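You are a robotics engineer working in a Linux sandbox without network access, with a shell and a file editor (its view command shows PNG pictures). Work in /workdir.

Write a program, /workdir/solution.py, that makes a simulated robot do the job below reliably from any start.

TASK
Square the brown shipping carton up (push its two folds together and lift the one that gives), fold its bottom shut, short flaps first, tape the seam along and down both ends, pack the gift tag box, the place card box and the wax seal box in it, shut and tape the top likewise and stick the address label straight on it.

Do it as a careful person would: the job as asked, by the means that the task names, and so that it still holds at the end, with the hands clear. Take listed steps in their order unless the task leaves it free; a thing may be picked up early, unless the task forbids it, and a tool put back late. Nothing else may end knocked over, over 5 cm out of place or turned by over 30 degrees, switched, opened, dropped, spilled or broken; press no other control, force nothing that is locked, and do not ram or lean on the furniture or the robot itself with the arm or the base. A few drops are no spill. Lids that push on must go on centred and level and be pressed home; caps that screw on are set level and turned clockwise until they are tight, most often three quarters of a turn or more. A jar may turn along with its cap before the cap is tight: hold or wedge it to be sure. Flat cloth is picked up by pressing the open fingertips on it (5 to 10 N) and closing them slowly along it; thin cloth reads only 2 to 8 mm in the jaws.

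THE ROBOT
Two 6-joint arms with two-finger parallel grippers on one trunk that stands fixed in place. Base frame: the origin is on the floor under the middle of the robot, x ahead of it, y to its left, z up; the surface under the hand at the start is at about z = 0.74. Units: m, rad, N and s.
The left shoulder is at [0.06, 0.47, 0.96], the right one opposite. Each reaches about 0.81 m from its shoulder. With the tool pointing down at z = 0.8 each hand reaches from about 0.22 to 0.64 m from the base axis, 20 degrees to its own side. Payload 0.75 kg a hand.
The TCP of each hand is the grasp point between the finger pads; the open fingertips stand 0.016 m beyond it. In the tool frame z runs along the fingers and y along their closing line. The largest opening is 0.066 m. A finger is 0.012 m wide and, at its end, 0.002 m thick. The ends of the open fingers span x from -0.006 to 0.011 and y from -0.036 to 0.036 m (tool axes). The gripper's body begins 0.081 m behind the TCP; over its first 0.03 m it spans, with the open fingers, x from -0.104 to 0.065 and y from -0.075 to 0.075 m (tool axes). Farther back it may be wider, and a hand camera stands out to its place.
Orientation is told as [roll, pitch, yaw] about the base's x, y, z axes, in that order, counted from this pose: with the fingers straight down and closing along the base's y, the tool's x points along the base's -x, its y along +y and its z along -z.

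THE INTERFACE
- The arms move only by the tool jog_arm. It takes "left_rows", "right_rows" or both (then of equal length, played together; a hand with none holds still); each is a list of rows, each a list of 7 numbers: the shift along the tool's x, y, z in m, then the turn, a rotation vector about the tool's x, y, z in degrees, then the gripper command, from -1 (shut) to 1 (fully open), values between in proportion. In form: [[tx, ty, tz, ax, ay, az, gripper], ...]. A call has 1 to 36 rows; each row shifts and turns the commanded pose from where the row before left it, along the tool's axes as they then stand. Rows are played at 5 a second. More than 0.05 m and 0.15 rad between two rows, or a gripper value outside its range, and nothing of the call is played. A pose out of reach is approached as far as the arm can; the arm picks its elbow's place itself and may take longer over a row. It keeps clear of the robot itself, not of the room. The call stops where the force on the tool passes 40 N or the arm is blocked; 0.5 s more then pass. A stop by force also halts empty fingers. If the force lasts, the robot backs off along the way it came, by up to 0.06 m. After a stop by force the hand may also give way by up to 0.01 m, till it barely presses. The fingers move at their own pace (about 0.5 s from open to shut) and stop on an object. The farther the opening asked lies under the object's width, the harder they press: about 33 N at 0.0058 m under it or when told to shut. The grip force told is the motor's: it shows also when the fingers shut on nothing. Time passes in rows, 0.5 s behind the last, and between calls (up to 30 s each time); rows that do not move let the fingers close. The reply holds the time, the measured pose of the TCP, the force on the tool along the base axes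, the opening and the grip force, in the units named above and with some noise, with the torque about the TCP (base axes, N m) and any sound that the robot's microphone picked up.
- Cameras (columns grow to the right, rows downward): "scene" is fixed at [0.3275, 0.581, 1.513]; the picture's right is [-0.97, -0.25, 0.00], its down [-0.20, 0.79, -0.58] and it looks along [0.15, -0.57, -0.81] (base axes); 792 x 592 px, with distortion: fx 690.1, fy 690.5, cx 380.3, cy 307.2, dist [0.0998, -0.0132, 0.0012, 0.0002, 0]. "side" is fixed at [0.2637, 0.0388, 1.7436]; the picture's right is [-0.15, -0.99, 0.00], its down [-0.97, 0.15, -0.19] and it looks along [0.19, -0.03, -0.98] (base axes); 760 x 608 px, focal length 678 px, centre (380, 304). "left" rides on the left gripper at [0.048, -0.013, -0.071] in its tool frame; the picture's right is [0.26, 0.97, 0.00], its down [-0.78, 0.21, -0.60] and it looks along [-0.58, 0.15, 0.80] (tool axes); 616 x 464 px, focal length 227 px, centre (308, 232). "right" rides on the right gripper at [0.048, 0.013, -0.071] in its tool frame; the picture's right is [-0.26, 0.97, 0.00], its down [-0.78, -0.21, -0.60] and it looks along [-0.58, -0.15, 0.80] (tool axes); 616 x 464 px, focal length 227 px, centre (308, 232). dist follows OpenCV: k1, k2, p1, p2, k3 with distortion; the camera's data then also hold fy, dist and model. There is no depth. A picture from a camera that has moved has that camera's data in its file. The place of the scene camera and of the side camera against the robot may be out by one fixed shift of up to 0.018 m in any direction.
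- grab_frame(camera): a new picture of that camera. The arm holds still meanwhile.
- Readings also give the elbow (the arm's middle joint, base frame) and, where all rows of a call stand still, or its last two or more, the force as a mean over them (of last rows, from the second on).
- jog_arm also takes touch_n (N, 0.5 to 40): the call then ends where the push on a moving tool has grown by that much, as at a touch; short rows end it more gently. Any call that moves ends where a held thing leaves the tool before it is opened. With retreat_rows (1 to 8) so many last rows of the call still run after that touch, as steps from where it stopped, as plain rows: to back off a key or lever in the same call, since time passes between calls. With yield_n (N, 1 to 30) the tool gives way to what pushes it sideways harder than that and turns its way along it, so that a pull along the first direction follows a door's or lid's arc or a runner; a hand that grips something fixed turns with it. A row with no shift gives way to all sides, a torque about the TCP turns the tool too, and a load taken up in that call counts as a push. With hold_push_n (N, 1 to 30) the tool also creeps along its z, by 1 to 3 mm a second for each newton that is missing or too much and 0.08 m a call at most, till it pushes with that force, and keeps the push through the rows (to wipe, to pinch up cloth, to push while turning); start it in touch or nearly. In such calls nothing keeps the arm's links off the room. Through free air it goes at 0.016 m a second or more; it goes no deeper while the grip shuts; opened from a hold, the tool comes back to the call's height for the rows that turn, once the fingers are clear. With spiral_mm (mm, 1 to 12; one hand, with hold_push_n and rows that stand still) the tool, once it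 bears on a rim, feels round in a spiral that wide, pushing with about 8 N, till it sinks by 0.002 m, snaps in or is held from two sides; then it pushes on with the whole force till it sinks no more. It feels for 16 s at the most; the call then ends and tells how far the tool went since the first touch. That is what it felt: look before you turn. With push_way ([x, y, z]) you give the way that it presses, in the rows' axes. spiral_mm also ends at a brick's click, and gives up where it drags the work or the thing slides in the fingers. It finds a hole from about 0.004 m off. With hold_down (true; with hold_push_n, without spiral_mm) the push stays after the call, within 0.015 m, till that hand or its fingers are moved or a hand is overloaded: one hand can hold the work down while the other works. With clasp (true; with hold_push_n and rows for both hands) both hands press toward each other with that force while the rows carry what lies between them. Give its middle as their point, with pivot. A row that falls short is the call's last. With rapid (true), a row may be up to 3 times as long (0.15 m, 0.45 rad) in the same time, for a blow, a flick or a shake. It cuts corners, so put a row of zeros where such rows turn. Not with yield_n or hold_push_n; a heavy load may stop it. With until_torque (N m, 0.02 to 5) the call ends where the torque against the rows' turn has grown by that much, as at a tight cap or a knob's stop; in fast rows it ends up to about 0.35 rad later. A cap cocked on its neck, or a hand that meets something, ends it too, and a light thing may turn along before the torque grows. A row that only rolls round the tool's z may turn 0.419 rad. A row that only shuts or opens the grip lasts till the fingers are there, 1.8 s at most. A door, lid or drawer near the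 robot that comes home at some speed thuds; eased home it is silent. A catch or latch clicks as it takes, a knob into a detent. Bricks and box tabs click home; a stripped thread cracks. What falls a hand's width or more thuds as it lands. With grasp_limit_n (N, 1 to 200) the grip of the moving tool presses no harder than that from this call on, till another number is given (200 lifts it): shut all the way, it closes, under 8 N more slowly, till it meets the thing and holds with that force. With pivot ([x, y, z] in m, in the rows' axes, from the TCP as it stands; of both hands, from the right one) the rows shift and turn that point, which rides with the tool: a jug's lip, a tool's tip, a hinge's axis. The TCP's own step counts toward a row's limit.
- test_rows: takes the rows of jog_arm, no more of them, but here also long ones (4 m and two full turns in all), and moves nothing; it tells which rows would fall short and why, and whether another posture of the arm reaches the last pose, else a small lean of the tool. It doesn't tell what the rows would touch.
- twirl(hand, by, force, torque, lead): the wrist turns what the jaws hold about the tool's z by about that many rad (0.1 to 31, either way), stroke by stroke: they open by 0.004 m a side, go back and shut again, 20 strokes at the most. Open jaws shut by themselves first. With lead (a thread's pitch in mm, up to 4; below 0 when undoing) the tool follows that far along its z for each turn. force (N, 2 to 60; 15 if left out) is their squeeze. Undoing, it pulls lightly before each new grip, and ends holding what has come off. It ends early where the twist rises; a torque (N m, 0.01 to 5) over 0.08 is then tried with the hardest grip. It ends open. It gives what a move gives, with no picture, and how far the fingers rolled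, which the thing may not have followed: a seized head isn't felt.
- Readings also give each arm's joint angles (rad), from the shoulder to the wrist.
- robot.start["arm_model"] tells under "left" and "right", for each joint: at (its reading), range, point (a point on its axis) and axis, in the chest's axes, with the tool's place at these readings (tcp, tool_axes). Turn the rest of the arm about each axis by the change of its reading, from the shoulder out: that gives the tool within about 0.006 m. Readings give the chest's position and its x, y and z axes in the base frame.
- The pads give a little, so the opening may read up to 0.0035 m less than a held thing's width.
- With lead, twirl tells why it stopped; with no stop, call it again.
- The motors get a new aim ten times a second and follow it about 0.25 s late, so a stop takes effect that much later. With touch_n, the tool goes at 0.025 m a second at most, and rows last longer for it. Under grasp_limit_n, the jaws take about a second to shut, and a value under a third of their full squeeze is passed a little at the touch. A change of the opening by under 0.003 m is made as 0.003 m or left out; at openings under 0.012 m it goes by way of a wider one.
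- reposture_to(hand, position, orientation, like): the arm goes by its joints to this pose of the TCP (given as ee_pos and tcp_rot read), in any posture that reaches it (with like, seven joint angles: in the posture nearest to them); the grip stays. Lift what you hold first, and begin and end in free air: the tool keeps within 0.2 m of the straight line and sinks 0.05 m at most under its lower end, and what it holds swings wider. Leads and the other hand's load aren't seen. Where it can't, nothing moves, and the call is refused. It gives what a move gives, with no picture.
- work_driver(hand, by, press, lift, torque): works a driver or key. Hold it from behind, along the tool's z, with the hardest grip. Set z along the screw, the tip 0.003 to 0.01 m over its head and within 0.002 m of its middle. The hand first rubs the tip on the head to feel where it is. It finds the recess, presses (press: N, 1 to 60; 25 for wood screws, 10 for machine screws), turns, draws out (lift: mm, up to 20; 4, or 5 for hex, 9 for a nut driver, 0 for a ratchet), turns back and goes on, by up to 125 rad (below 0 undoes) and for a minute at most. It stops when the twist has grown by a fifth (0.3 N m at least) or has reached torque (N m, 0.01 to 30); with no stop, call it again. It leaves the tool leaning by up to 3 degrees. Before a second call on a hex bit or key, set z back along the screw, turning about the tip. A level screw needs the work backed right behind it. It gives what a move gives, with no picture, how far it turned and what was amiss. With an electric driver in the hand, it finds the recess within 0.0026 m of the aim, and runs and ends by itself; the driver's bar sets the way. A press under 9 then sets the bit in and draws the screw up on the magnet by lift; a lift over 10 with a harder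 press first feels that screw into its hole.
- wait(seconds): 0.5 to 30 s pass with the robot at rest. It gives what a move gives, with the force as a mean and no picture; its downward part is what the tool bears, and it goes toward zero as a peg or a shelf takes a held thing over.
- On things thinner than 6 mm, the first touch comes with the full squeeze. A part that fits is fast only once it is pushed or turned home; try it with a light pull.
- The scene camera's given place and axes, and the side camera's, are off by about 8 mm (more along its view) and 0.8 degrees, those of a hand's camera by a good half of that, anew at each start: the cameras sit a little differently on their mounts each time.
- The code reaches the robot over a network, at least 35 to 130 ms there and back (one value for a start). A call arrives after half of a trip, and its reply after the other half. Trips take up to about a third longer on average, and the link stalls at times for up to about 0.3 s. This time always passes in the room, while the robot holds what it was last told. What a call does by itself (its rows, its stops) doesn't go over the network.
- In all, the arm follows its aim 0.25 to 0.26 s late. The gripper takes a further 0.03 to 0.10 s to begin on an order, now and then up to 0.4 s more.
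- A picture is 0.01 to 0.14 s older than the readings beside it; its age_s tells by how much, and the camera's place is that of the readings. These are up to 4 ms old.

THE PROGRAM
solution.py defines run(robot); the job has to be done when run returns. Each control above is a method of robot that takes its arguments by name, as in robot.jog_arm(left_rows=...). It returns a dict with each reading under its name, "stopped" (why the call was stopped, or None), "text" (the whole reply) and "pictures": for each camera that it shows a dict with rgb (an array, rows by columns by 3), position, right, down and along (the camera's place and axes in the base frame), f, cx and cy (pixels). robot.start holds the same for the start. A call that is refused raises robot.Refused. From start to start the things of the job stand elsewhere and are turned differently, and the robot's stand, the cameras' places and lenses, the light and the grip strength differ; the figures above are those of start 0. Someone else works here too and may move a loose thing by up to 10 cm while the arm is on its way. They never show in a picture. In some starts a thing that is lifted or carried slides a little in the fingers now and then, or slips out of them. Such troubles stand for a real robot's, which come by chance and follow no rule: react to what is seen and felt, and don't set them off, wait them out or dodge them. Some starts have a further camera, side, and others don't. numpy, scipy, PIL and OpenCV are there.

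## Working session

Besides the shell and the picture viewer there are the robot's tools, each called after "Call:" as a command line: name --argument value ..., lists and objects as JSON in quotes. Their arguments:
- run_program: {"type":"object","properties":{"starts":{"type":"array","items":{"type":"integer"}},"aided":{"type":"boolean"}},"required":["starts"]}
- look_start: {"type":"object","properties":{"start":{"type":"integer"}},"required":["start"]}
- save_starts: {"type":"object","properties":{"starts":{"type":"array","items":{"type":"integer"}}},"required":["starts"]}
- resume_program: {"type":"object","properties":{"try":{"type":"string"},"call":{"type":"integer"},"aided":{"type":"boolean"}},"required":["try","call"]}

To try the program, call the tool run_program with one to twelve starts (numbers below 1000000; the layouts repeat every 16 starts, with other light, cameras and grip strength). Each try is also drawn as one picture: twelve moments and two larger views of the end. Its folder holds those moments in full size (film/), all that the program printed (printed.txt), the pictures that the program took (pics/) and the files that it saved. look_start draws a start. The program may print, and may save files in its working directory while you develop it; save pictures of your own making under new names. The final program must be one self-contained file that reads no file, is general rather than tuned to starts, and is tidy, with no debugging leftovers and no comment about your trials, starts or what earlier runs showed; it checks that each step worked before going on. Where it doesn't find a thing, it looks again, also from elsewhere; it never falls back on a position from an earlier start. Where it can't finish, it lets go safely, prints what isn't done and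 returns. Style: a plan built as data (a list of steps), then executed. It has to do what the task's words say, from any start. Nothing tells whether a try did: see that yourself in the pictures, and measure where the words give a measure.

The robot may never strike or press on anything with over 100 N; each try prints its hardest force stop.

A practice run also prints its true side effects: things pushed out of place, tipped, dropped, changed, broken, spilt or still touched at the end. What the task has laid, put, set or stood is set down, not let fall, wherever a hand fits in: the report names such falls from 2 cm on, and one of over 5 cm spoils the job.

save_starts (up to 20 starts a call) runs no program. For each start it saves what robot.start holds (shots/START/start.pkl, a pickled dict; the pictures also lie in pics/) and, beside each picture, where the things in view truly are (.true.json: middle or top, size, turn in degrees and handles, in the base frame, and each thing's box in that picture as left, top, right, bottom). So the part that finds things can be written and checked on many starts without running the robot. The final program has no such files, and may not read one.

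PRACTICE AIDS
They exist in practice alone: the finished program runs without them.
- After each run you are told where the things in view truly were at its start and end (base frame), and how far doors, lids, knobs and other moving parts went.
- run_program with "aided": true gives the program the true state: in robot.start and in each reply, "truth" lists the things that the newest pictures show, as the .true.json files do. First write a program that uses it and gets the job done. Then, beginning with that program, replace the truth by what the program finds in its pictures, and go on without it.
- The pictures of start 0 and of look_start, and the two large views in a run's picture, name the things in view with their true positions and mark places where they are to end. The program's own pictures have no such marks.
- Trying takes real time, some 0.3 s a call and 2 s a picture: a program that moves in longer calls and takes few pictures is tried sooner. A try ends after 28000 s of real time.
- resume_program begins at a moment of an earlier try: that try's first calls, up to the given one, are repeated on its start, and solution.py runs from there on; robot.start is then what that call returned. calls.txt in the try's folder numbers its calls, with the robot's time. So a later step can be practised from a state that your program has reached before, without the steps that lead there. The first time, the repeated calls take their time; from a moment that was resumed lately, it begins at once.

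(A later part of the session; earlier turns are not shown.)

```bash
cd /workdir; cat src/l_tape.py src/y_plan.py src/z_dev.py
```

```text
# ---------------------------------------------------------------- taping a seam

TAIL = 0.043
GUN_HOLD = tips_at(vec(-0.072, -0.0276, -0.0155), aim(slant(EX, 42), -EX))


def gun_on(carton, hold, along, depth, face, lean, force=0.0, off=0.0):
    """The hand's pose with the gun's roller on the seam's line, so far along it to the left and so far below the top.
    face is -90 on the right end, 0 on the top and 90 on the left end; lean is the gun's slope."""
    ahead = -carton.u
    normal = ahead * np.sin(rad(face)) + EZ * np.cos(rad(face))
    nose, side = -(ahead * np.cos(rad(lean)) + EZ * np.sin(rad(lean))), np.cross(EZ, ahead)
    R = np.column_stack([nose, np.cross(side, nose), side])
    roller = carton.top + along * ahead - depth * EZ + (ROLLER_RADIUS + off) * normal
    return (Pose(roller - R @ ROLLER, R) @ hold).pushing(-force * normal + 0.2 * force * np.cross(side, normal))


# The gun's way, leg by leg: along, depth, face, lean, force and how far off the carton.
GUN_LEGS = {
    "wait": [(0.16, 0, 0, 42, 0, 0.15)],
    "over": [(0.02, 0, 0, 44, 0, 0.12), (-0.07, 0, 0, 46, 0, 0.09), (-END, 0, -25, 51, 0, 0.05), (-END, 0, -90, 63, 0, 0.014),
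             (-END, TAIL, -90, 73, 0, 0.01)],
    "start": [(-END, TAIL, -90, 74, 0), (-END, TAIL, -90, 74, 7, -0.006), (-END, 0.022, -90, 71, 7, -0.006), (-END, 0, -90, 64, 6, -0.005),
              (-END, 0, -60, 61, 6, -0.003), (-END, 0, -30, 58, 7, -0.001), (-END, 0, 0, 57, 8), (-0.08, 0, 0, 57, 9), (-0.05, 0, 0, 57, 9)],
    "along": [(-0.025, 0, 0, 56, 9), (0.0, 0, 0, 53, 9), (0.03, 0, 0, 48, 9), (0.055, 0, 0, 44, 9), (0.08, 0, 0, 40, 9)],
    "edge": [(END, 0, 0, 36, 8), (END + 0.014, 0, 0, 34, 7), (END + 0.024, 0.003, 0, 33, 5), (END, 0.004, 90, 33, 0, 0.006)],
    "down": [(END, 0.005, 90, 33, 3), (END, 0.007, 90, 33, 6, -0.003), (END, 0.02, 90, 33, 6, -0.003), (END, TAIL - 0.01, 90, 33, 6, -0.003)],
    "cut": [(END, TAIL - 0.01, 90, lean, 6, -0.003) for lean in (39, 44, 50, 56)],
    "away": [(END, TAIL - 0.005, 90, 50, 0, 0.02), (END, 0, 90, 45, 0, 0.025), (END, 0, 10, 42, 0, 0.1)]}

HOLDER_ASIDE = [(0.014, 0), (0.014, 0.014), (-0.042, 0.014), (-0.042, 0), (-0.042, 0, 8)]      # across, height and force


def gun_legs(carton, arm, hold):
    """The tracks of the gun's legs, and by how much of the allowed slack the gun has to be turned askew."""
    path = [gun_on(carton, hold, *where) for leg in GUN_LEGS.values() for where in leg]
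    track, worst = arm.bend(path, hold.inv()(ROLLER), carton.level.R @ np.diag(rad(vec(4, 2, 8))))
    entries = iter(zip(track, (pose.push for pose in path)))
    return {name: [next(entries) for _ in leg] for name, leg in GUN_LEGS.items()}, worst


def flat_on(carton, along, turn, across, height, force=0.0):
    """The pose in which the back of the shut fingers lies flat across the seam."""
    way = rot(rad(turn) * EZ) @ carton.w
    R = aim(slant(way, 70), EZ)
    return Pose(carton.top - along * carton.u + across * carton.w + height * EZ - R @ vec(-0.001, 0, 0.016), R).pushing(-force * EZ)


def shutting_path(carton, along, turn):
    """The fingers come down flat on both long flaps, and go with the far one's edge till both are shut."""
    first = min(carton.flaps[2], rad(70))
    path = [flat_on(carton, along, turn, 0.014 + FLAP * (1 - np.sin(a)), FLAP * np.cos(a), 14 * (a - first) / (np.pi / 2 - first))
            for a in np.linspace(first, np.pi / 2, 5)]
    return [path[0] + (0.04 * EZ - 0.06 * carton.w), path[0] + 0.018 * EZ] + path


def backstop(carton, off, force=0.0):
    """The pose in which the open fingertips bear on the right end, either side of the tape."""
    R = aim(slant(-carton.u, 55), EZ)
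    return tips_at(carton.top + (END + 0.003 + off) * carton.u - 0.035 * EZ, R).pushing(-force * carton.u)


def taping_costs(cell, carton, sites):
    """The farther the seam is from the left shoulder, the more it has to be turned off the line from there."""
    x, y = (sites[:, :2] - shoulder("left")[:2]).T
    distance = np.hypot(x, y)
    askew = deg(sites[:, 2] - np.arctan2(y, x)) + 28 + 225 * (distance - 0.56)
    gun = [gun_on(carton, GUN_HOLD, *GUN_LEGS[leg][-1]) @ GUN_HOLD.inv() for leg in ("over", "down")]
    hands = [(cell.right, flat_on(carton, 0.035, 0, across, 0)) for across in (0.014, -0.042)]
    cost = site_costs(cell, carton.folded(90, 90, 90, 90), sites, hands, [block for pose in gun for block in placed(pose, GUN.blocks)])
    return cost + (askew / np.where(askew > 0, 8, 16)) ** 2 + lack(0.625 - distance, 0.04) + lack(sites[:, 0] - 0.35, 0.05)


def holder_way(cell, legs):
    """The way for the hand that holds the flaps shut, out of the way of the gun's arm, and its along and turn."""
    arm, carton, found = cell.right, cell.carton, []
    passing = [block for q, _ in legs["over"][-3:] + legs["start"][::2] for block in arm_blocks(cell.left, q)]
    for place in product((0.035, 0.015, 0.055), (0, -15, 15, 30)):
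        way = Way(arm, [shutting_path(carton, *place) + [flat_on(carton, *place, -0.042, 0)]], cell.obstacles("carton"))
        if way.path:
            room = clearance(passing, arm_blocks(arm, arm.trace(way.path, way.q)[-2]))
            found.append((min(0.02, room) + 0.05 * way.ease - 0.0002 * len(found), way, place))
    if not found:
        raise Trouble("the flaps are out of reach")
    return max(found, key=lambda f: f[0])[1:]


def tape_shares(carton, views):
    """How much tape shows along the seam and down the right and the left end."""
    def share(points, normal):
        points = carton.top + np.array(points) @ carton.level.R.T
        facing = [view for view in views if unit(view.pose.p - points.mean(0)) @ normal > 0.25]
        return max([agreement([view], is_tape, points).mean() for view in facing], default=0)

    seam = [(along, across, 0) for along in np.arange(-0.09, 0.091, 0.01) for across in (-0.012, 0.012)]
    ends = [[(k * END, across, -depth) for depth in (0.01, 0.016, 0.022) for across in (-0.01, 0, 0.01)] for k in (1, -1)]
    return share(seam, EZ), share(ends[0], carton.u), share(ends[1], -carton.u)


def run_tape(cell):
    """The right hand holds the flaps shut and then backs the carton, while the left one runs the gun up the right end,
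    along the seam and down the left end, and tilts it till the blade cuts."""
    left, right = cell.left, cell.right
    cell.travel({left: gun_legs(cell.carton, left, left.hold)[0]["wait"][0][0]})
    cell.check_hold(left)
    right.grip = -1.0
    holder, place = holder_way(cell, gun_legs(cell.carton, left, left.hold)[0])
    cell.approach("carton", holder)
    right.point = vec(-0.008, 0, -0.002)
    cell.move({right: holder.path[2:-1]}, 0.05)
    carton, support = cell.carton.folded(90, 90, 90, 90).fitted(cell.views(), WIDE)
    legs, askew = gun_legs(carton, left, left.hold)
    if support < SEEN or askew > 2.5:
        raise Trouble("the carton is not shut, or not where the gun can be run over it")
    cell.things["carton"] = carton
    cell.glide({left: legs["over"][:-2]}, 0.15)
    cell.settle(left)
    cell.glide({left: legs["over"][-2:]}, 0.08)
    cell.glide({left: legs["start"]}, 0.033)
    cell.move({right: [flat_on(carton, *place, *where) for where in HOLDER_ASIDE]}, 0.08)
    cell.glide({left: legs["along"]}, 0.05)
    cell.move({right: right.goal + 0.04 * EZ}, 0.1)
    right.point, right.grip = TIP, 1.0
    stop = Way(right, [[backstop(carton, 0.04) + 0.07 * EZ, backstop(carton, 0.015), backstop(carton, 0, 1)]])
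    cell.begin(stop)
    cell.move({right: stop.path[2]}, 0.04)
    cell.glide({left: legs["edge"]}, 0.03)
    cell.glide({left: legs["down"], right: [(right.aim, -force * carton.u) for force in (2, 5)]}, 0.03)
    for tilt in legs["cut"]:
        cell.glide({left: [tilt]}, 0.06)
        if "snap" in cell.reply.get("heard", ""):
            break
    cell.glide({left: legs["away"][:1], right: [(right.aim, np.zeros(3))]}, 0.06)
    cell.glide({left: legs["away"][1:]}, 0.12)
    cell.move({right: stop.path[1::-1]})


def tape_seam(cell):
    """Takes the gun, tapes the seam, puts the gun back and looks at the tape."""
    left = cell.left
    carton = cell.known("carton", cell.carton.folded(42, 88, 42, 88), cell.carton.folded(90, 90, 90, 90))
    if carton.flaps[::2].max() < rad(65) and best_site(cell, carton, [taping_costs])[1] > 2 * DETOUR:
        if left.carried:
            put_back(cell, left)
        fold_long_flaps(cell)
    if not left.carried:
        leans = (0, 0), (6, 0), (-6, 0), (6, 6), (-12, 0), (12, 8), (18, 10)
        take(cell, left, "tape gun", [(GUN_HOLD, rad(vec(*lean, 0))) for lean in leans], 0.047, 200)
    run_tape(cell)
    put_back(cell, left)
    cell.watch(cell.carton.top)
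    views = cell.views()
    carton = cell.locate(cell.carton, cell.carton.folded(42, 88, 42, 88), views=views)
    if carton.flaps.min() < rad(80) or min(tape_shares(carton, views)) < 0.3:
        raise Trouble("the tape does not run along the seam and down both ends")
# ---------------------------------------------------------------- the job

PLAN = [
    ("set the cameras and the arms against the mat", calibrate),
    ("find the things", survey),
    ("lift the flat carton's fold", lift_fold),
    ("square the carton up", bend_square),
    ("stand it with its bottom up", roll_up, "upturned"),
    ("fold the bottom's short flaps", fold_short_flaps),
    ("fold the bottom's long flaps", fold_long_flaps),
    ("tape the bottom", tape_seam),
    ("tip the carton over", tip_over),
    ("stand it upright", roll_up, "upright"),
    *((f"pack the {name}", pack, name) for name in BOXES),
    ("fold the top's short flaps", fold_short_flaps),
    ("fold the top's long flaps", fold_long_flaps),
    ("tape the top", tape_seam),
    ("stick the address label on", stick_label),
]
TRIES = 4


def attempt(cell, text, step, *arguments):
    """Carries a step out, anew after any trouble. Returns whether it came off."""
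    for _ in range(TRIES):
        try:
            step(cell, *arguments)
            return True
        except (Trouble, cell.robot.Refused) as trouble:
            print(f"Trying to {text}: {trouble}")
            with suppress(Trouble, cell.robot.Refused):
                cell.recover()
    return False


def leave(cell):
    """Sets down what is still carried, and takes the hands clear."""
    for arm in cell.arms.values():
        if arm.carried in cell.things:
            put_back(cell, arm)
    if cell.things:
        cell.travel({arm: parked(arm) for arm in cell.arms.values()})


def run(robot):
    cell = Cell(robot)
    failed = next((k for k, step in enumerate(PLAN) if not attempt(cell, *step)), None)
    attempt(cell, "take the hands clear", leave)
    print("The job is done." if failed is None else "Not done: " + "; ".join(text for text, *_ in PLAN[failed:]) + ".")
# ---- dev harness
import os, sys, pickle, time
np.set_printoptions(precision=4, suppress=True, linewidth=200)
LOG=[]; TRUTH={}; NCALL=[0]
def short(n): return n.replace('brown shipping carton','C').replace(' ','_')
class Spy:
    def __init__(s,robot): s._r=robot; s.start=robot.start; s.Refused=robot.Refused; s.rig=None; s.note(robot.start)
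    def note(s,rep):
        for t in rep.get('truth',[]): TRUTH[short(t['name'])]=dict(t,call=NCALL[0])
    def __getattr__(s,name):
        def f(**kw):
            rep=getattr(s._r,name)(**kw); NCALL[0]+=1; s.note(rep)
            if rep['stopped']: print(f'[{NCALL[0]}] STOP',rep['stopped'][:110])
            extra=[l for l in rep['text'].split('\n') if not l.startswith(('stops so far','t:','left_','right_','chest','left joints','right joints','stopped','taken'))]
            if extra: print(f'[{NCALL[0]}]   >>',extra)
            LOG.append(dict(n=NCALL[0],name=name,state=state(s.rig) if s.rig else None,kw={k:v for k,v in kw.items() if not k.endswith('_rows')},hands=[k[:-5] for k in kw if k.endswith('_rows')],
                rep={k:v for k,v in rep.items() if k!='pictures'},
                cams={k:{a:b for a,b in c.items() if a!='rgb'} for k,c in rep.get('pictures',{}).items()},
                arms={h:dict(aim=a.aim.copy(),trend=a.trend.copy(),bias=a.bias.copy(),cmd=(a.command.p,a.command.R),err=a.error.copy(),load=a.load,push=a.push.copy()) for h,a in s.rig.arms.items()} if s.rig else None))
            for k,c in rep.get('pictures',{}).items():
                os.makedirs('im',exist_ok=True); cv2.imwrite(f'im/{NCALL[0]:03d}_{k}.png',np.asarray(c['rgb'])[...,::-1])
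            return rep
        return f
def plain(o):
    if isinstance(o,Arm): return {'@':'ArmRef','hand':o.hand}
    if type(o).__name__ in globals() and hasattr(o,'__dict__'): return {'@':type(o).__name__,**{k:plain(v) for k,v in o.__dict__.items()}}
    if isinstance(o,dict): return {k:plain(v) for k,v in o.items()}
    if isinstance(o,(list,tuple)): return type(o)(plain(v) for v in o)
    return o
def unplain(o,rig=None):
    if isinstance(o,dict):
        if o.get('@')=='ArmRef': return rig.arms[o['hand']]
        if '@' in o:
            x=object.__new__(globals()[o['@']]); x.__dict__.update({k:unplain(v,rig) for k,v in o.items() if k!='@'}); return x
        return {k:unplain(v,rig) for k,v in o.items()}
    if isinstance(o,(list,tuple)): return type(o)(unplain(v,rig) for v in o)
    return o
def state(rig):
    return pickle.loads(pickle.dumps(dict(n=NCALL[0],truth=TRUTH,arms={h:plain(a.__dict__) for h,a in rig.arms.items()},rig=plain({k:v for k,v in rig.__dict__.items() if k not in('robot','reply','arms','left','right')}))))
def checkpoint(rig,name):
    pickle.dump(state(rig),open(f'ck_{name}.pkl','wb')); print(f'== checkpoint {name} call {NCALL[0]} t={rig.reply.get("t")}')
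def restore(robot,path):
    if isinstance(path,tuple):
        import glob
        d=glob.glob(f'/workdir/runs/{path[0]:03d}_'+(f'start{path[2]}' if len(path)>2 else '*'))[0]; e=[e for e in pickle.load(open(d+'/log.pkl','rb')) if e['n']==path[1]][0]
        st=e.get('state')
        if st is None:
            st=pickle.load(open(sorted(glob.glob(d+'/ck_*.pkl'))[0],'rb')); st['n']=e['n']
            for h,a in e['arms'].items(): st['arms'][h].update(aim=a['aim'],trend=a['trend'],bias=a['bias'],command=plain(Pose(*a['cmd'])),push=a['push'],load=a['load'])
    else: st=pickle.load(open(path,'rb'))
    rig=object.__new__(Cell); rig.things={}; rig.doubted=set(); rig.robot=robot; rig.arms={}; rig.reply=robot.start if robot else {}
    for h,d in st['arms'].items():
        a=object.__new__(Arm); a.point=TIP; a.held=[]; a.adrift=a.pinching=False; a.carried=a.grasp=None; a.hold=Pose(); a.__dict__.update(unplain(d)); rig.arms[h]=a
    rig.left,rig.right=rig.arms['left'],rig.arms['right']; rig.__dict__.update(unplain(st['rig'],rig)); NCALL[0]=st['n']; TRUTH.update(st['truth'])
    if robot and 'left_ee_pos' in robot.start and robot.start.get('t'):
        for a in rig.arms.values(): a.read(robot.start)
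    return rig
def say(rig,tag,*arms):
    for a in arms or rig.arms.values():
        p,g=a.pose,a.goal
        print(f"[{NCALL[0]} t={rig.reply['t']}] {tag} {a.hand[0]} tip{np.round(p(TIP),3)} e{np.round((p(TIP)-g(TIP))*1e3,1)} r{np.round(deg(rotvec(p.R@g.R.T)),1)} F{a.force} gap{a.opening}")
def tcarton(tag=''):
    c=TRUTH.get('C_inside'); n=max(v['call'] for v in TRUTH.values())
    print('   ',tag,c['top'],c['yaw'],' '.join(f"{k[2:].replace('_flap','').replace('_bottom','B').replace('_top','T').replace('_wall','W')}={v['now']:.0f}" for k,v in sorted(TRUTH.items()) if 'now' in v and v['call']>=n-1))
def draw(view,blocks,col=(255,0,0),k=1,im=None):
    if im is None: im=cv2.resize(view.rgb[...,::-1],None,fx=k,fy=k,interpolation=cv2.INTER_CUBIC)
    for pose,half in blocks:
        P=pose(CORNERS*half)
        if view.depth(P).min()<0.005: continue
        uv=np.int32(((view.project(P)+0.5)*k-0.5)*16)
        for i in range(8):
            for j in range(i):
                if np.sum(CORNERS[i]!=CORNERS[j])==1: cv2.line(im,tuple(uv[i]),tuple(uv[j]),col,1,cv2.LINE_AA,4)
    return im
def crop(view,im,centre,size,k=1,out=480):
    uv=(view.project(centre)+0.5)*k; r=size/2*view.f[0]/view.depth(centre)*k
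    M=np.array([[out/2/r,0,out/2-uv[0]*out/2/r],[0,out/2/r,out/2-uv[1]*out/2/r]])
    return cv2.warpAffine(im,M,(out,out),flags=cv2.INTER_CUBIC)
def snap(rig,*names):
    return [rig.look(n) for n in names or rig.fixed]
def runplan(cell,first=0,last=99,tries=2):
    for k,(text,step,*args) in enumerate(PLAN):
        if not first<=k<=last: continue
        print(f'--- {k} {text} [call {NCALL[0]} t={cell.reply.get("t")}]'); pickle.dump(state(cell),open(f'ck_{k}.pkl','wb'))
        for n in range(tries):
            try: step(cell,*args); break
            except (Trouble,cell.robot.Refused) as e:
                import traceback; print(f'[{NCALL[0]}] TROUBLE {e} @'+'<'.join(f'{f.name}:{f.lineno}' for f in traceback.extract_tb(sys.exc_info()[2])[:0:-1][:4]))
                if n==tries-1: return False
                with suppress(Trouble,cell.robot.Refused): cell.recover()
    print(f'--- end [call {NCALL[0]} t={cell.reply.get("t")}]'); pickle.dump(state(cell),open(f'ck_end.pkl','wb'))
    if last>=99: leave(cell)
    return True
def brief(t): return cs(t) if isinstance(t,Carton) else f'{t.name} {np.round(t.pose.p,4)} {deg(t.x[2]):.1f}'
def logged(owner,name,f):
    g=getattr(owner,name) if owner else globals()[name]
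    def h(*a,**k):
        r=g(*a,**k); print(f'[{NCALL[0]}]   {name}',f(r,*a)); return r
    setattr(owner,name,h) if owner else globals().__setitem__(name,h)
def trace_on():
    logged(Cell,'spot',lambda r,c,v,g,*a: f'{brief(r[0])} s={r[1]:.2f} d={np.round((r[0].x[:2]-g[0].x[:2])*1e3)}')
    logged(Cell,'check_hold',lambda r,c,a: f'{np.round(a.hold.p,4)} {np.round(deg(rotvec(a.hold.R@(GUN_HOLD if a.carried=="tape gun" else box_hold(a.carried)).R.T)),1)} gap {a.opening}')
    logged(None,'best_site',lambda r,*a: f'{np.round(r[0].x[:2],3)} {deg(r[0].x[2]):.0f} gain {r[1]:.1f}')
    logged(None,'tape_shares',lambda r,*a: np.round(r,2)); logged(None,"seen_inside",lambda r,*a: r)
    logged(None,'gun_legs',lambda r,*a: f'askew {r[1]:.1f}')
def run(robot):
    sys.stdout=open('out.txt','w',buffering=1)
    spy=Spy(robot)
    rig=restore(spy,RESUME) if RESUME else Cell(spy)
    spy.rig=rig
    try: main(rig)
    except Exception as e:
        import traceback; traceback.print_exc(file=sys.stdout)
    finally: pickle.dump(LOG,open('log.pkl','wb'))
RESUME=None
def ortho(view,origin,a,b,ra,rb,k=3000,grid=0.01):
    A=np.arange(ra[0],ra[1],1/k); B=np.arange(rb[1],rb[0],-1/k)
    P=origin+A[None,:,None]*a+B[:,None,None]*b
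    uv=view.project(P).astype(np.float32); im=cv2.remap(np.ascontiguousarray(view.rgb[...,::-1]),uv[...,0],uv[...,1],cv2.INTER_CUBIC)
    if grid:
        ov=im.copy()
        for t in np.arange(np.ceil(ra[0]/grid),ra[1]/grid):
            x=int((t*grid-ra[0])*k); cv2.line(ov,(x,0),(x,im.shape[0]),(255,0,0) if t%5 else (0,0,255),1)
            if t%2==0: cv2.putText(im,f'{t*grid*1000:.0f}',(x-12,12),0,0.4,(0,0,255)); cv2.putText(ov,f'{t*grid*1000:.0f}',(x-12,12),0,0.4,(0,0,255))
        for t in np.arange(np.ceil(rb[0]/grid),rb[1]/grid):
            y=int((rb[1]-t*grid)*k); cv2.line(ov,(0,y),(im.shape[1],y),(255,0,0) if t%5 else (0,0,255),1)
            if t%2==0: cv2.putText(im,f'{t*grid*1000:.0f}',(0,y+4),0,0.4,(0,0,255)); cv2.putText(ov,f'{t*grid*1000:.0f}',(0,y+4),0,0.4,(0,0,255))
        im=cv2.addWeighted(im,0.7,ov,0.3,0)
    return im

SHOTS=[]
def shot(rig,name,centre,size=0.2,tag='',out=380,flip=False):
    v=rig.look(name); im=crop(v,np.ascontiguousarray(v.rgb[...,::-1]),np.asarray(centre,float),size,1,out)
    if flip: im=np.ascontiguousarray(im[::-1,::-1])
    cv2.putText(im,f'{NCALL[0]} {tag}',(4,16),0,0.5,(0,0,255),2); SHOTS.append(im)
    S=SHOTS+[np.zeros_like(im)]*(-len(SHOTS)%4); cv2.imwrite('shots.png',np.vstack([np.hstack(S[i:i+4]) for i in range(0,len(S),4)])); return v
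def lying(x): return level(x)+CARD*EZ
def tilt(d,t): return d*np.sin(rad(t))-EZ*np.cos(rad(t))
def show(views,blocks,centre,size=0.45,tag='',out=380):
    for v in views:
        im=crop(v,draw(v,blocks,k=2),np.asarray(centre,float),size,2,out)
        cv2.putText(im,f'{NCALL[0]} {tag}',(4,16),0,0.5,(0,0,255),2); SHOTS.append(im)
    S=SHOTS+[np.zeros_like(im)]*(-len(SHOTS)%4); cv2.imwrite('shots.png',np.vstack([np.hstack(S[i:i+4]) for i in range(0,len(S),4)]))
def cs(c): return f'{c.stance} {np.round(c.x[:2],4)} {np.round(deg(c.x[2:]),1)}'
def keep(views,name): pickle.dump([plain({k:v for k,v in dict(name=w.name,rgb=w.rgb,f=w.f,c=w.c,dist=w.dist,pose=w.pose,white=w.white).items()}) for w in views],open(f'views_{name}.pkl','wb'))
def kept(path):
    out=[]
    for d in unplain(pickle.load(open(path,'rb'))): out.append(View(d['name'],dict(rgb=d['rgb'],f=d['f'][0],fy=d['f'][1],cx=d['c'][0],cy=d['c'][1],dist=d['dist']),d['pose'],d['white']))
    return out

def gun_err(cell,tag,c=None,off=vec(0.0055,-0.003,0)):
    g=TRUTH['red_tape_gun']; L=cell.left; P=L.pose@GUN_HOLD.inv(); c=c or cell.carton
    h=vec(*g['handles'][0])-g['centre']; a=lambda v: deg(np.arctan2(v[2],-v@c.u)); d=a(h)-a(P.R@vec(-0.0934,-0.0173,0))
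    roller=vec(*g['centre'])+off+P.R@rot(-rad(d)*EZ)@vec(0.1375,-0.0505,0); loc=lambda p: np.round(c.level.R.T@(p-c.top)*1e3).astype(int)
    print(f'[{NCALL[0]}] {tag} lean',round(a(-P.R[:,0])),'+',round(d,1),'roller',loc(P(ROLLER)),loc(roller),'skew',round(g['yaw']-deg(c.x[2])),'F',np.round(c.level.R.T@L.force),'gap',L.opening,'C',TRUTH['C']['centre'][:2],TRUTH['C']['yaw'])
def qs(q): return np.round(deg(q)).astype(int)
```

```bash
cd /workdir; cat src/h_square.py src/i_turn.py src/j_pack.py
```

```text
# ---------------------------------------------------------------- squaring the carton up

SHEARS = (2, 20, 35, 50, 65, 85)
FIRST_BEND, LAST_BEND = 100, 136                        # the creases keep about 35 and 86 degrees of these


def on_ledge(carton, forward, height):
    """The shut fingertips before the flat carton, where its lowest flap stands out from under the others."""
    return tips_at(carton.level((0.025, forward - 0.13, height)), aim(slant(carton.w, 43), -carton.u))


def on_lower_flap(carton):
    """The open fingertips on the lowest flap of the slanted carton."""
    R = aim(slant(carton.w, 53), -EZ)
    return Pose(carton.level((0, -0.107, CARD)) - R @ vec(0.008, 0, 0.016), R)


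def at_fold(carton, angle):
    """The corner of the shut fingertips at the right fold, with the right wall lifted so far."""
    R, t = aim(slant(-carton.u, 14 + 0.8 * angle), carton.u), rad(angle)
    return Pose(carton.level((0.106 + 0.148 * np.cos(t), -0.03, 0.148 * np.sin(t) - 0.002)) - R @ vec(-0.001, 0, 0.016), R)


def on_wall(carton, angle):
    """The shut fingertips on the right wall, lifted so far."""
    wall = carton.pose @ Pose(LENGTH / 2 * EX, rot(-rad(angle) * EY))
    return tips_at(wall((0.135, -0.028, -0.004)), aim(slant(-carton.u, min(60, 15 + 0.8 * angle)), carton.u))


def bending_costs(cell, carton, sites):
    pin = on_lower_flap(carton)
    hands = [(cell.left, pin), (cell.left, pin + (0.025 * EZ - 0.022 * carton.w)),
             (cell.right, on_wall(carton, LAST_BEND)), (cell.right, on_wall(carton, 35) + 0.04 * carton.u)]
    return site_costs(cell, carton.sheared(38), sites, hands + rolling_hands(cell, carton.sheared(86)), carton.sheared(LAST_BEND).blocks())


def lifting_costs(cell, carton, sites):
    hands = [(cell.left, on_ledge(carton, 0, 0.005)), (cell.right, at_fold(carton, 2) + 0.008 * carton.u),
             (cell.right, at_fold(carton, 45)), (cell.right, on_wall(carton, FIRST_BEND)),
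             (cell.right, flap_holds(cell, carton.sheared(38))[cell.right][0])]
    return site_costs(cell, carton, sites, hands, carton.sheared(FIRST_BEND + 6).blocks())


def on_flat(carton, arm):
    """The open fingertips on the flat carton, near the fold on the hand's side."""
    point = carton.level((0.085 - 0.125 * arm.side, -0.03, 0.007))
    return tips_at(point, aim(slant(outward(arm, point), 13), -outward(arm, point)))


def drag_flat(cell, carton, site):
    """Both hands press on the flat carton and draw it to a site."""
    ways = []
    for arm in (cell.left, cell.right):
        touch, arm.grip = on_flat(carton, arm), 0.5
        ways.append(Way(arm, [[touch + 0.09 * EZ, touch + 0.025 * EZ, touch + 0.003 * EZ, touch.pushing(-6 * EZ)]]))
    cell.approach("carton", *ways)
    cell.move({way.arm: way.path[2:] for way in ways}, 0.04)
    slide(cell, [cell.left, cell.right], cell.carton, site, 3, 0.04)
    cell.move({way.arm: [way.arm.goal + 0.002 * EZ, way.arm.goal + 0.08 * EZ] for way in ways}, 0.1)
    return cell.locate(site)


def lift_fold(cell):
    """The left hand pins the lowest flap down; the right one pushes the right fold in, lifts it and bends the walls up."""
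    left, right = cell.left, cell.right
    carton = cell.known("carton", *map(cell.carton.sheared, SHEARS))
    if carton.shear > rad(14):
        return
    site, gain = best_site(cell, carton, [lifting_costs, holding(*((arm, on_flat(carton, arm)) for arm in (left, right)))], [bending_costs])
    if gain > 0.8 * DETOUR:
        carton = drag_flat(cell, carton, site)
    left.grip = right.grip = -1.0

    def touches(carton):
        return {left: on_ledge(carton, -0.001, 0.002), right: at_fold(carton, 1.7) + 0.009 * carton.u}

    cell.approach("carton", *(Way(arm, [[touch + 0.1 * EZ, touch + 0.02 * EZ, touch]]) for arm, touch in touches(carton).items()))
    carton = cell.carton
    cell.move({arm: [touch + 0.004 * EZ, touch.pushing(-4 * EZ)] for arm, touch in touches(carton).items()}, 0.03)
    rise = {arm: np.clip(arm.miss[2], -0.004, 0.004) * EZ for arm in (left, right)}
    cell.move({left: on_ledge(carton, 0, 0.008) + rise[left], right: touches(carton)[right] + (rise[right] + 0.002 * EZ)}, 0.03)
    cell.settle(left)
    pin = on_ledge(carton, 0.016, 0.005) + rise[left]
    cell.move({left: [pin + 0.003 * EZ, pin.pushing(1.5 * carton.w - 8 * EZ)]}, 0.02)
    arc = [(at_fold(carton, angle) + rise[right]).pushing(-3 * carton.u) for angle in (2, 8, 18, 30, 45, 60)]
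    cell.move({right: arc[:4]}, 0.04)
    lifted, support = cell.spot(cell.views(), [carton.sheared(28), carton], 0.03)
    if support >= SEEN and lifted.shear > rad(14):
        cell.move({right: arc[4:] + [on_wall(carton, angle).pushing(-2 * carton.u) for angle in range(70, FIRST_BEND + 1, 10)]}, 0.07)
        cell.call("wait", seconds=1)
        cell.move({right: [on_wall(carton, angle) for angle in (85, 70, 55, 40)]}, 0.1)
    else:
        cell.move({right: eased(arc[2::-1])}, 0.05)
    cell.move({left: [pin + 0.003 * EZ, pin + (0.025 * EZ - 0.014 * carton.w), pin + (0.12 * EZ - 0.03 * carton.w)],
               right: [right.goal, right.goal + (0.03 * carton.u + 0.02 * EZ), right.goal + (0.04 * carton.u + 0.12 * EZ)]}, 0.12)
    if cell.locate(*map(carton.sheared, (35, 50, 20, 2))).shear < rad(14):
        raise Trouble("the carton is still flat")


def bend_square(cell):
    """The left hand holds the lower wall; the right one bends the others far over, so that they spring back to upright."""
    left, right = cell.left, cell.right
    lift_fold(cell)
    carton = cell.carton
    if carton.shear > rad(80):
        return
    carton = bring(cell, bending_costs)
    left.grip, right.grip = 1.0, -1.0
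    u, w, pin = carton.u, carton.w, on_lower_flap(carton)
    arc = [on_wall(carton, angle).pushing(-2 * u) for angle in np.linspace(deg(carton.shear), LAST_BEND, 11)]
    back = [on_wall(carton, angle) for angle in (120, 105, 90, 78)]
    hold = Way(left, [[pin + (0.14 * EZ - 0.05 * w), pin + (0.025 * EZ - 0.022 * w), pin + 0.008 * EZ, pin, pin.pushing(-10 * EZ)]])
    bend = Way(right, [[arc[0] + (0.05 * u + 0.12 * EZ), arc[0] + 0.04 * u] + arc + back + [back[-1] + (0.06 * u + 0.1 * EZ)]])
    cell.approach("carton", hold, bend)
    cell.move({left: hold.path[2:]}, 0.05)
    cell.move({right: bend.path[2:-5]}, 0.1)
    cell.call("wait", seconds=8)
    cell.move({right: bend.path[-5:-1]}, 0.1)
    cell.move({left: hold.path[3::-1], right: bend.path[-1]}, 0.12)
    if cell.locate(*map(cell.carton.sheared, SHEARS[::-1])).shear < rad(76):
        raise Trouble("the carton is not square")
# ---------------------------------------------------------------- turning the carton over

def rolling_hold(carton, lean=25):
    """In the lying carton's frame: the pose in which the left hand pinches the upper of the flaps toward the robot."""
    point = vec(WIDTH * np.cos(carton.shear) - 0.018, 0.026 - HEIGHT / 2 - FLAP, WIDTH * np.sin(carton.shear) + CARD / 2)
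    return tips_at(point, aim(heading(rad(90 - lean)), -EX))


def rolled(carton):
    """The carton as it stands when it has been rolled away from the robot, and the point that it rolls on."""
    stance, end = ("upturned", HEIGHT / 2 + FLAP) if carton.stance == "lying" else ("upright", HEIGHT / 2 + CARD)
    middle = carton.level((WIDTH / 2 * np.cos(carton.shear), end + CARD + WIDTH / 2, 0))
    return Carton(stance, np.r_[middle[:2], carton.x[2:4]]), vec(0, end, -CARD)


def rolling_path(carton, site, hold):
    pivot, start, end = rolled(carton)[1], carton.pose @ hold, site.pose @ hold
    path = [backed(start, 0.045) + 0.08 * EZ, backed(start, 0.045), start]
    for angle in range(6, 91, 6):
        t = np.clip((angle - 12) / 60, 0, 1)
        R = carton.level.toward(site.level, t).R @ rot(-rad(angle) * EX)
        path.append(Pose(carton.pose(pivot) * (1 - t) + site.pose(pivot) * t - R @ pivot, R) @ hold)
    return path + [backed(end, 0.05)]


def rolling_hands(cell, carton):
    """The left hand's poses as it begins to roll the lying carton."""
    path = rolling_path(carton, rolled(carton)[0], rolling_hold(carton))
    return [(cell.left, path[k]) for k in (1, 2, 5)]


def roll_up(cell, stance):
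    """The left hand takes the lying carton by a flap, and rolls it onto its far end at a site that suits the work to come."""
    arm, carton = cell.left, cell.carton
    if carton.stance != stance:
        carton = cell.known("carton", rolled(carton)[0])
    if carton.stance == stance:
        return
    standing = rolled(carton)[0]
    work = [packing_costs] * (stance == "upright") + [closing_costs, taping_costs]
    site = best_site(cell, standing, [holding((arm, standing.pose @ rolling_hold(carton))), work[0]], work[1:])[0]
    arm.grip = 0.2
    way = Way(arm, [rolling_path(carton, site, rolling_hold(carton, lean)) for lean in (25, 33, 15, 41)], cell.obstacles("carton"))
    cell.approach("carton", way)
    cell.move({arm: way.path[2]}, 0.08)
    cell.pinch(arm)
    cell.move({arm: way.path[3:-1]}, 0.1)
    cell.release([arm], 0.04)
    cell.move({arm: way.path[-1]}, 0.1)
    cell.things["carton"] = site
    if cell.locate(site, carton).stance != stance:
        raise Trouble("the carton has not stayed standing")


def tipped(carton):
    """The upturned carton as it lies when it has been tipped away from the robot."""
    middle = carton.level((WIDTH / 2 * np.cos(carton.shear), WIDTH / 2 + CARD + FLAP + HEIGHT / 2, 0))
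    return Carton("tipped", np.r_[middle[:2], carton.x[2], np.pi - carton.shear])


def tipping_path(carton, site, arm):
    """The shut fingertips press on an end wall, at its upper near corner, and go round the carton's far foot, which they
    draw over the table so that the carton comes to lie at the site."""
    first = carton.level @ Pose((WIDTH / 2 + CARD) * EY)
    last = site.level @ tipped(carton).level.inv() @ first

    def at(angle, force=0.0, off=0.0):
        foot = first.toward(last, np.clip((angle - 8) / 52, 0, 1)) @ Pose(R=rot(-rad(angle) * EX))
        point, inward = foot((-arm.side * (END + off) - 0.057 / np.tan(carton.shear), 0.015 - WIDTH, 0.15)), arm.side * foot.R[:, 0]
        return tips_at(point, aim(slant(inward, 80), foot.R[:, 1])).pushing(force * inward)

    return ([at(0, off=0.04) + 0.09 * EZ, at(0, off=0.02), at(0)] + [at(angle, 8) for angle in range(0, 91, 5)]
            + [at(90), at(90, off=0.025), at(90, off=0.04) + 0.1 * EZ])


def tip_over(cell):
    """Both hands clasp the taped carton by its ends and tip it onto its far wall."""
    carton, arms = cell.carton, (cell.left, cell.right)
    if carton.stance == "upturned":
        carton = cell.known("carton", tipped(carton))
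    if carton.stance == "tipped":
        return
    lying = tipped(carton)
    hands = [(arm, pose) for arm in arms for pose in tipping_path(carton, lying, arm)[-10::4]]
    site = best_site(cell, lying, [holding(*hands, *rolling_hands(cell, lying))])[0]
    cell.left.grip = cell.right.grip = -1.0
    ways = [Way(arm, [tipping_path(carton, site, arm)]) for arm in arms]
    cell.approach("carton", *ways)
    for first, last, speed in ((2, 4, 0.04), (4, -2, 0.08), (-2, None, 0.15)):
        cell.move({way.arm: way.path[first:last] for way in ways}, speed)
    carton, cell.things["carton"] = cell.carton, site
    if cell.locate(site, carton).stance != "tipped":
        raise Trouble("the carton has not tipped over")


# ---------------------------------------------------------------- taking things and packing the boxes

FLOOR = TABLE + 0.0065                                  # of the upright carton
SLOTS = dict(zip(BOXES, ((0.056, 18), (-0.054, -18), (0.0, 0))))        # where along the carton, and how far the hand rolls


def lowest(blocks):
    return np.vstack(corners(blocks))[:, 2].min()


def grasp_path(arm, thing, hold, lean):
    """Down to a grasp and up again. The hand leans by a rotation vector, told in the thing's frame."""
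    upright = thing.pose @ hold
    grasp, inward = tips_at(upright(TIP), rot(thing.pose.R @ lean) @ upright.R), -outward(arm, upright.p)
    return [grasp + (0.12 * EZ + 0.03 * inward), grasp + 0.04 * EZ, grasp, grasp + 0.04 * EZ, grasp + (0.18 * EZ + 0.06 * inward)]


def take(cell, arm, name, options, opening, force):
    """Grasps a thing by the best of these (hold, lean) and lifts it."""
    thing, arm.grip = cell.known(name), grip_for(opening)
    way = Way(arm, [grasp_path(arm, thing, *option) for option in options], cell.obstacles(name, "board"), 0.17)
    cell.approach(name, way)
    cell.move({arm: way.path[2] + 0.03 * EZ})
    cell.move({arm: way.path[2]}, 0.08)
    cell.grip(arm, 0, 6, grasp_limit_n=force)
    if abs(arm.opening - KINDS[name].width) > 0.008:
        cell.release([arm], opening)
        raise Trouble(f"the fingers have missed the {name}")
    cell.carry(arm, name, options[way.choice][0])
    arm.grasp = way.path[2]
    cell.move({arm: way.path[3:]}, 0.12)


def put_back(cell, arm):
    """Sets what an arm carries down where it was taken."""
    thing = cell.things[arm.carried]
    down = arm.grasp + (lowest(thing.blocks()) - lowest(placed(arm.grasp, arm.held))) * EZ
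    above = down + (0.16 * EZ - 0.05 * outward(arm, down.p))
    cell.begin(Way(arm, [[above, down + 0.04 * EZ, down]]))
    cell.move({arm: down.pushing(-10 * arm.load[0] * EZ)}, 0.05)
    arm.push = np.zeros(3)
    cell.release([arm], arm.opening + 0.022)
    cell.move({arm: [down + 0.05 * EZ, above]}, 0.12)


def box_hold(name):
    """The hold on a box that has the fingertips 0.042 m beyond the carton's middle when the box lies near its far wall."""
    half = KINDS[name].blocks[0][1]
    return tips_at(vec(0, half[1] - 0.025, half[2] - 0.012), aim(slant(EY, 26), -EY))


def packing_path(carton, name, held):
    """From over the open carton down to a box's slot, with the held blocks just on the floor."""
    (along, roll), half = SLOTS[name], KINDS[name].blocks[0][1]

    def at(along, roll, height):
        box = carton.level @ Pose((along, 0.067 - half[1], 0.03), rot(-rad(roll) * EY))
        hand = box @ box_hold(name)
        shift = np.clip(box.p - hand(held[0][0].p), -0.01, 0.01) * (1, 1, 0)
        return hand + (shift + (FLOOR + height - lowest(placed(hand, held))) * EZ)

    return [at(0, -12, 0.2), at(0, -12, 0.175), at(0, -8, 0.12), at(0.6 * along, roll, 0.06), at(along, roll, 0.03), at(along, roll, 0)]


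def packing_costs(cell, carton, sites):
    paths = [packing_path(carton, name, placed(box_hold(name).inv(), KINDS[name].blocks)) for name in BOXES if name in cell.things]
    return site_costs(cell, carton, sites, [(cell.right, pose) for path in paths for pose in path[1::2]])


def seen_inside(cell, name):
    """Whether the right hand's camera shows at least 3 square centimetres of the box's colour low in the carton."""
    places = cell.carton.level(table_grid(np.arange(-0.1, 0.1, 0.002), np.arange(-0.07, 0.07, 0.002), 0.03).reshape(-1, 3))
    return np.sum(agreement(cell.views("right"), KINDS[name].patches[0][0], places) > 0.4) * 0.002 ** 2 > 0.0003


def pack(cell, name):
    """The right hand takes a box from the board and sets it down in the carton."""
    arm = cell.right
    cell.known("carton")
    if arm.carried != name:
        bring(cell, packing_costs)
        holds = [Pose(R=rot(turn * EZ)) @ box_hold(name) for turn in (0, np.pi)]
        take(cell, arm, name, [(hold, rad(lean) * EY) for lean in (0, 12, -12) for hold in holds], 0.066, 12)
    cell.check_hold(arm)
    way = Way(arm, [packing_path(cell.carton, name, arm.held)])
    cell.approach("carton", way)
    cell.move({arm: way.path[2:4]}, 0.15)
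    cell.settle(arm)
    cell.move({arm: way.path[4:]}, 0.05)
    cell.release([arm], KINDS[name].width + 0.008)
    cell.move({arm: way.path[-2:2:-1]}, 0.1)
    inside = seen_inside(cell, name)
    cell.move({arm: way.path[2::-1]}, 0.15)
    if not inside:
        raise Trouble(f"the {name} is not to be seen in the carton")
    del cell.things[name]
```

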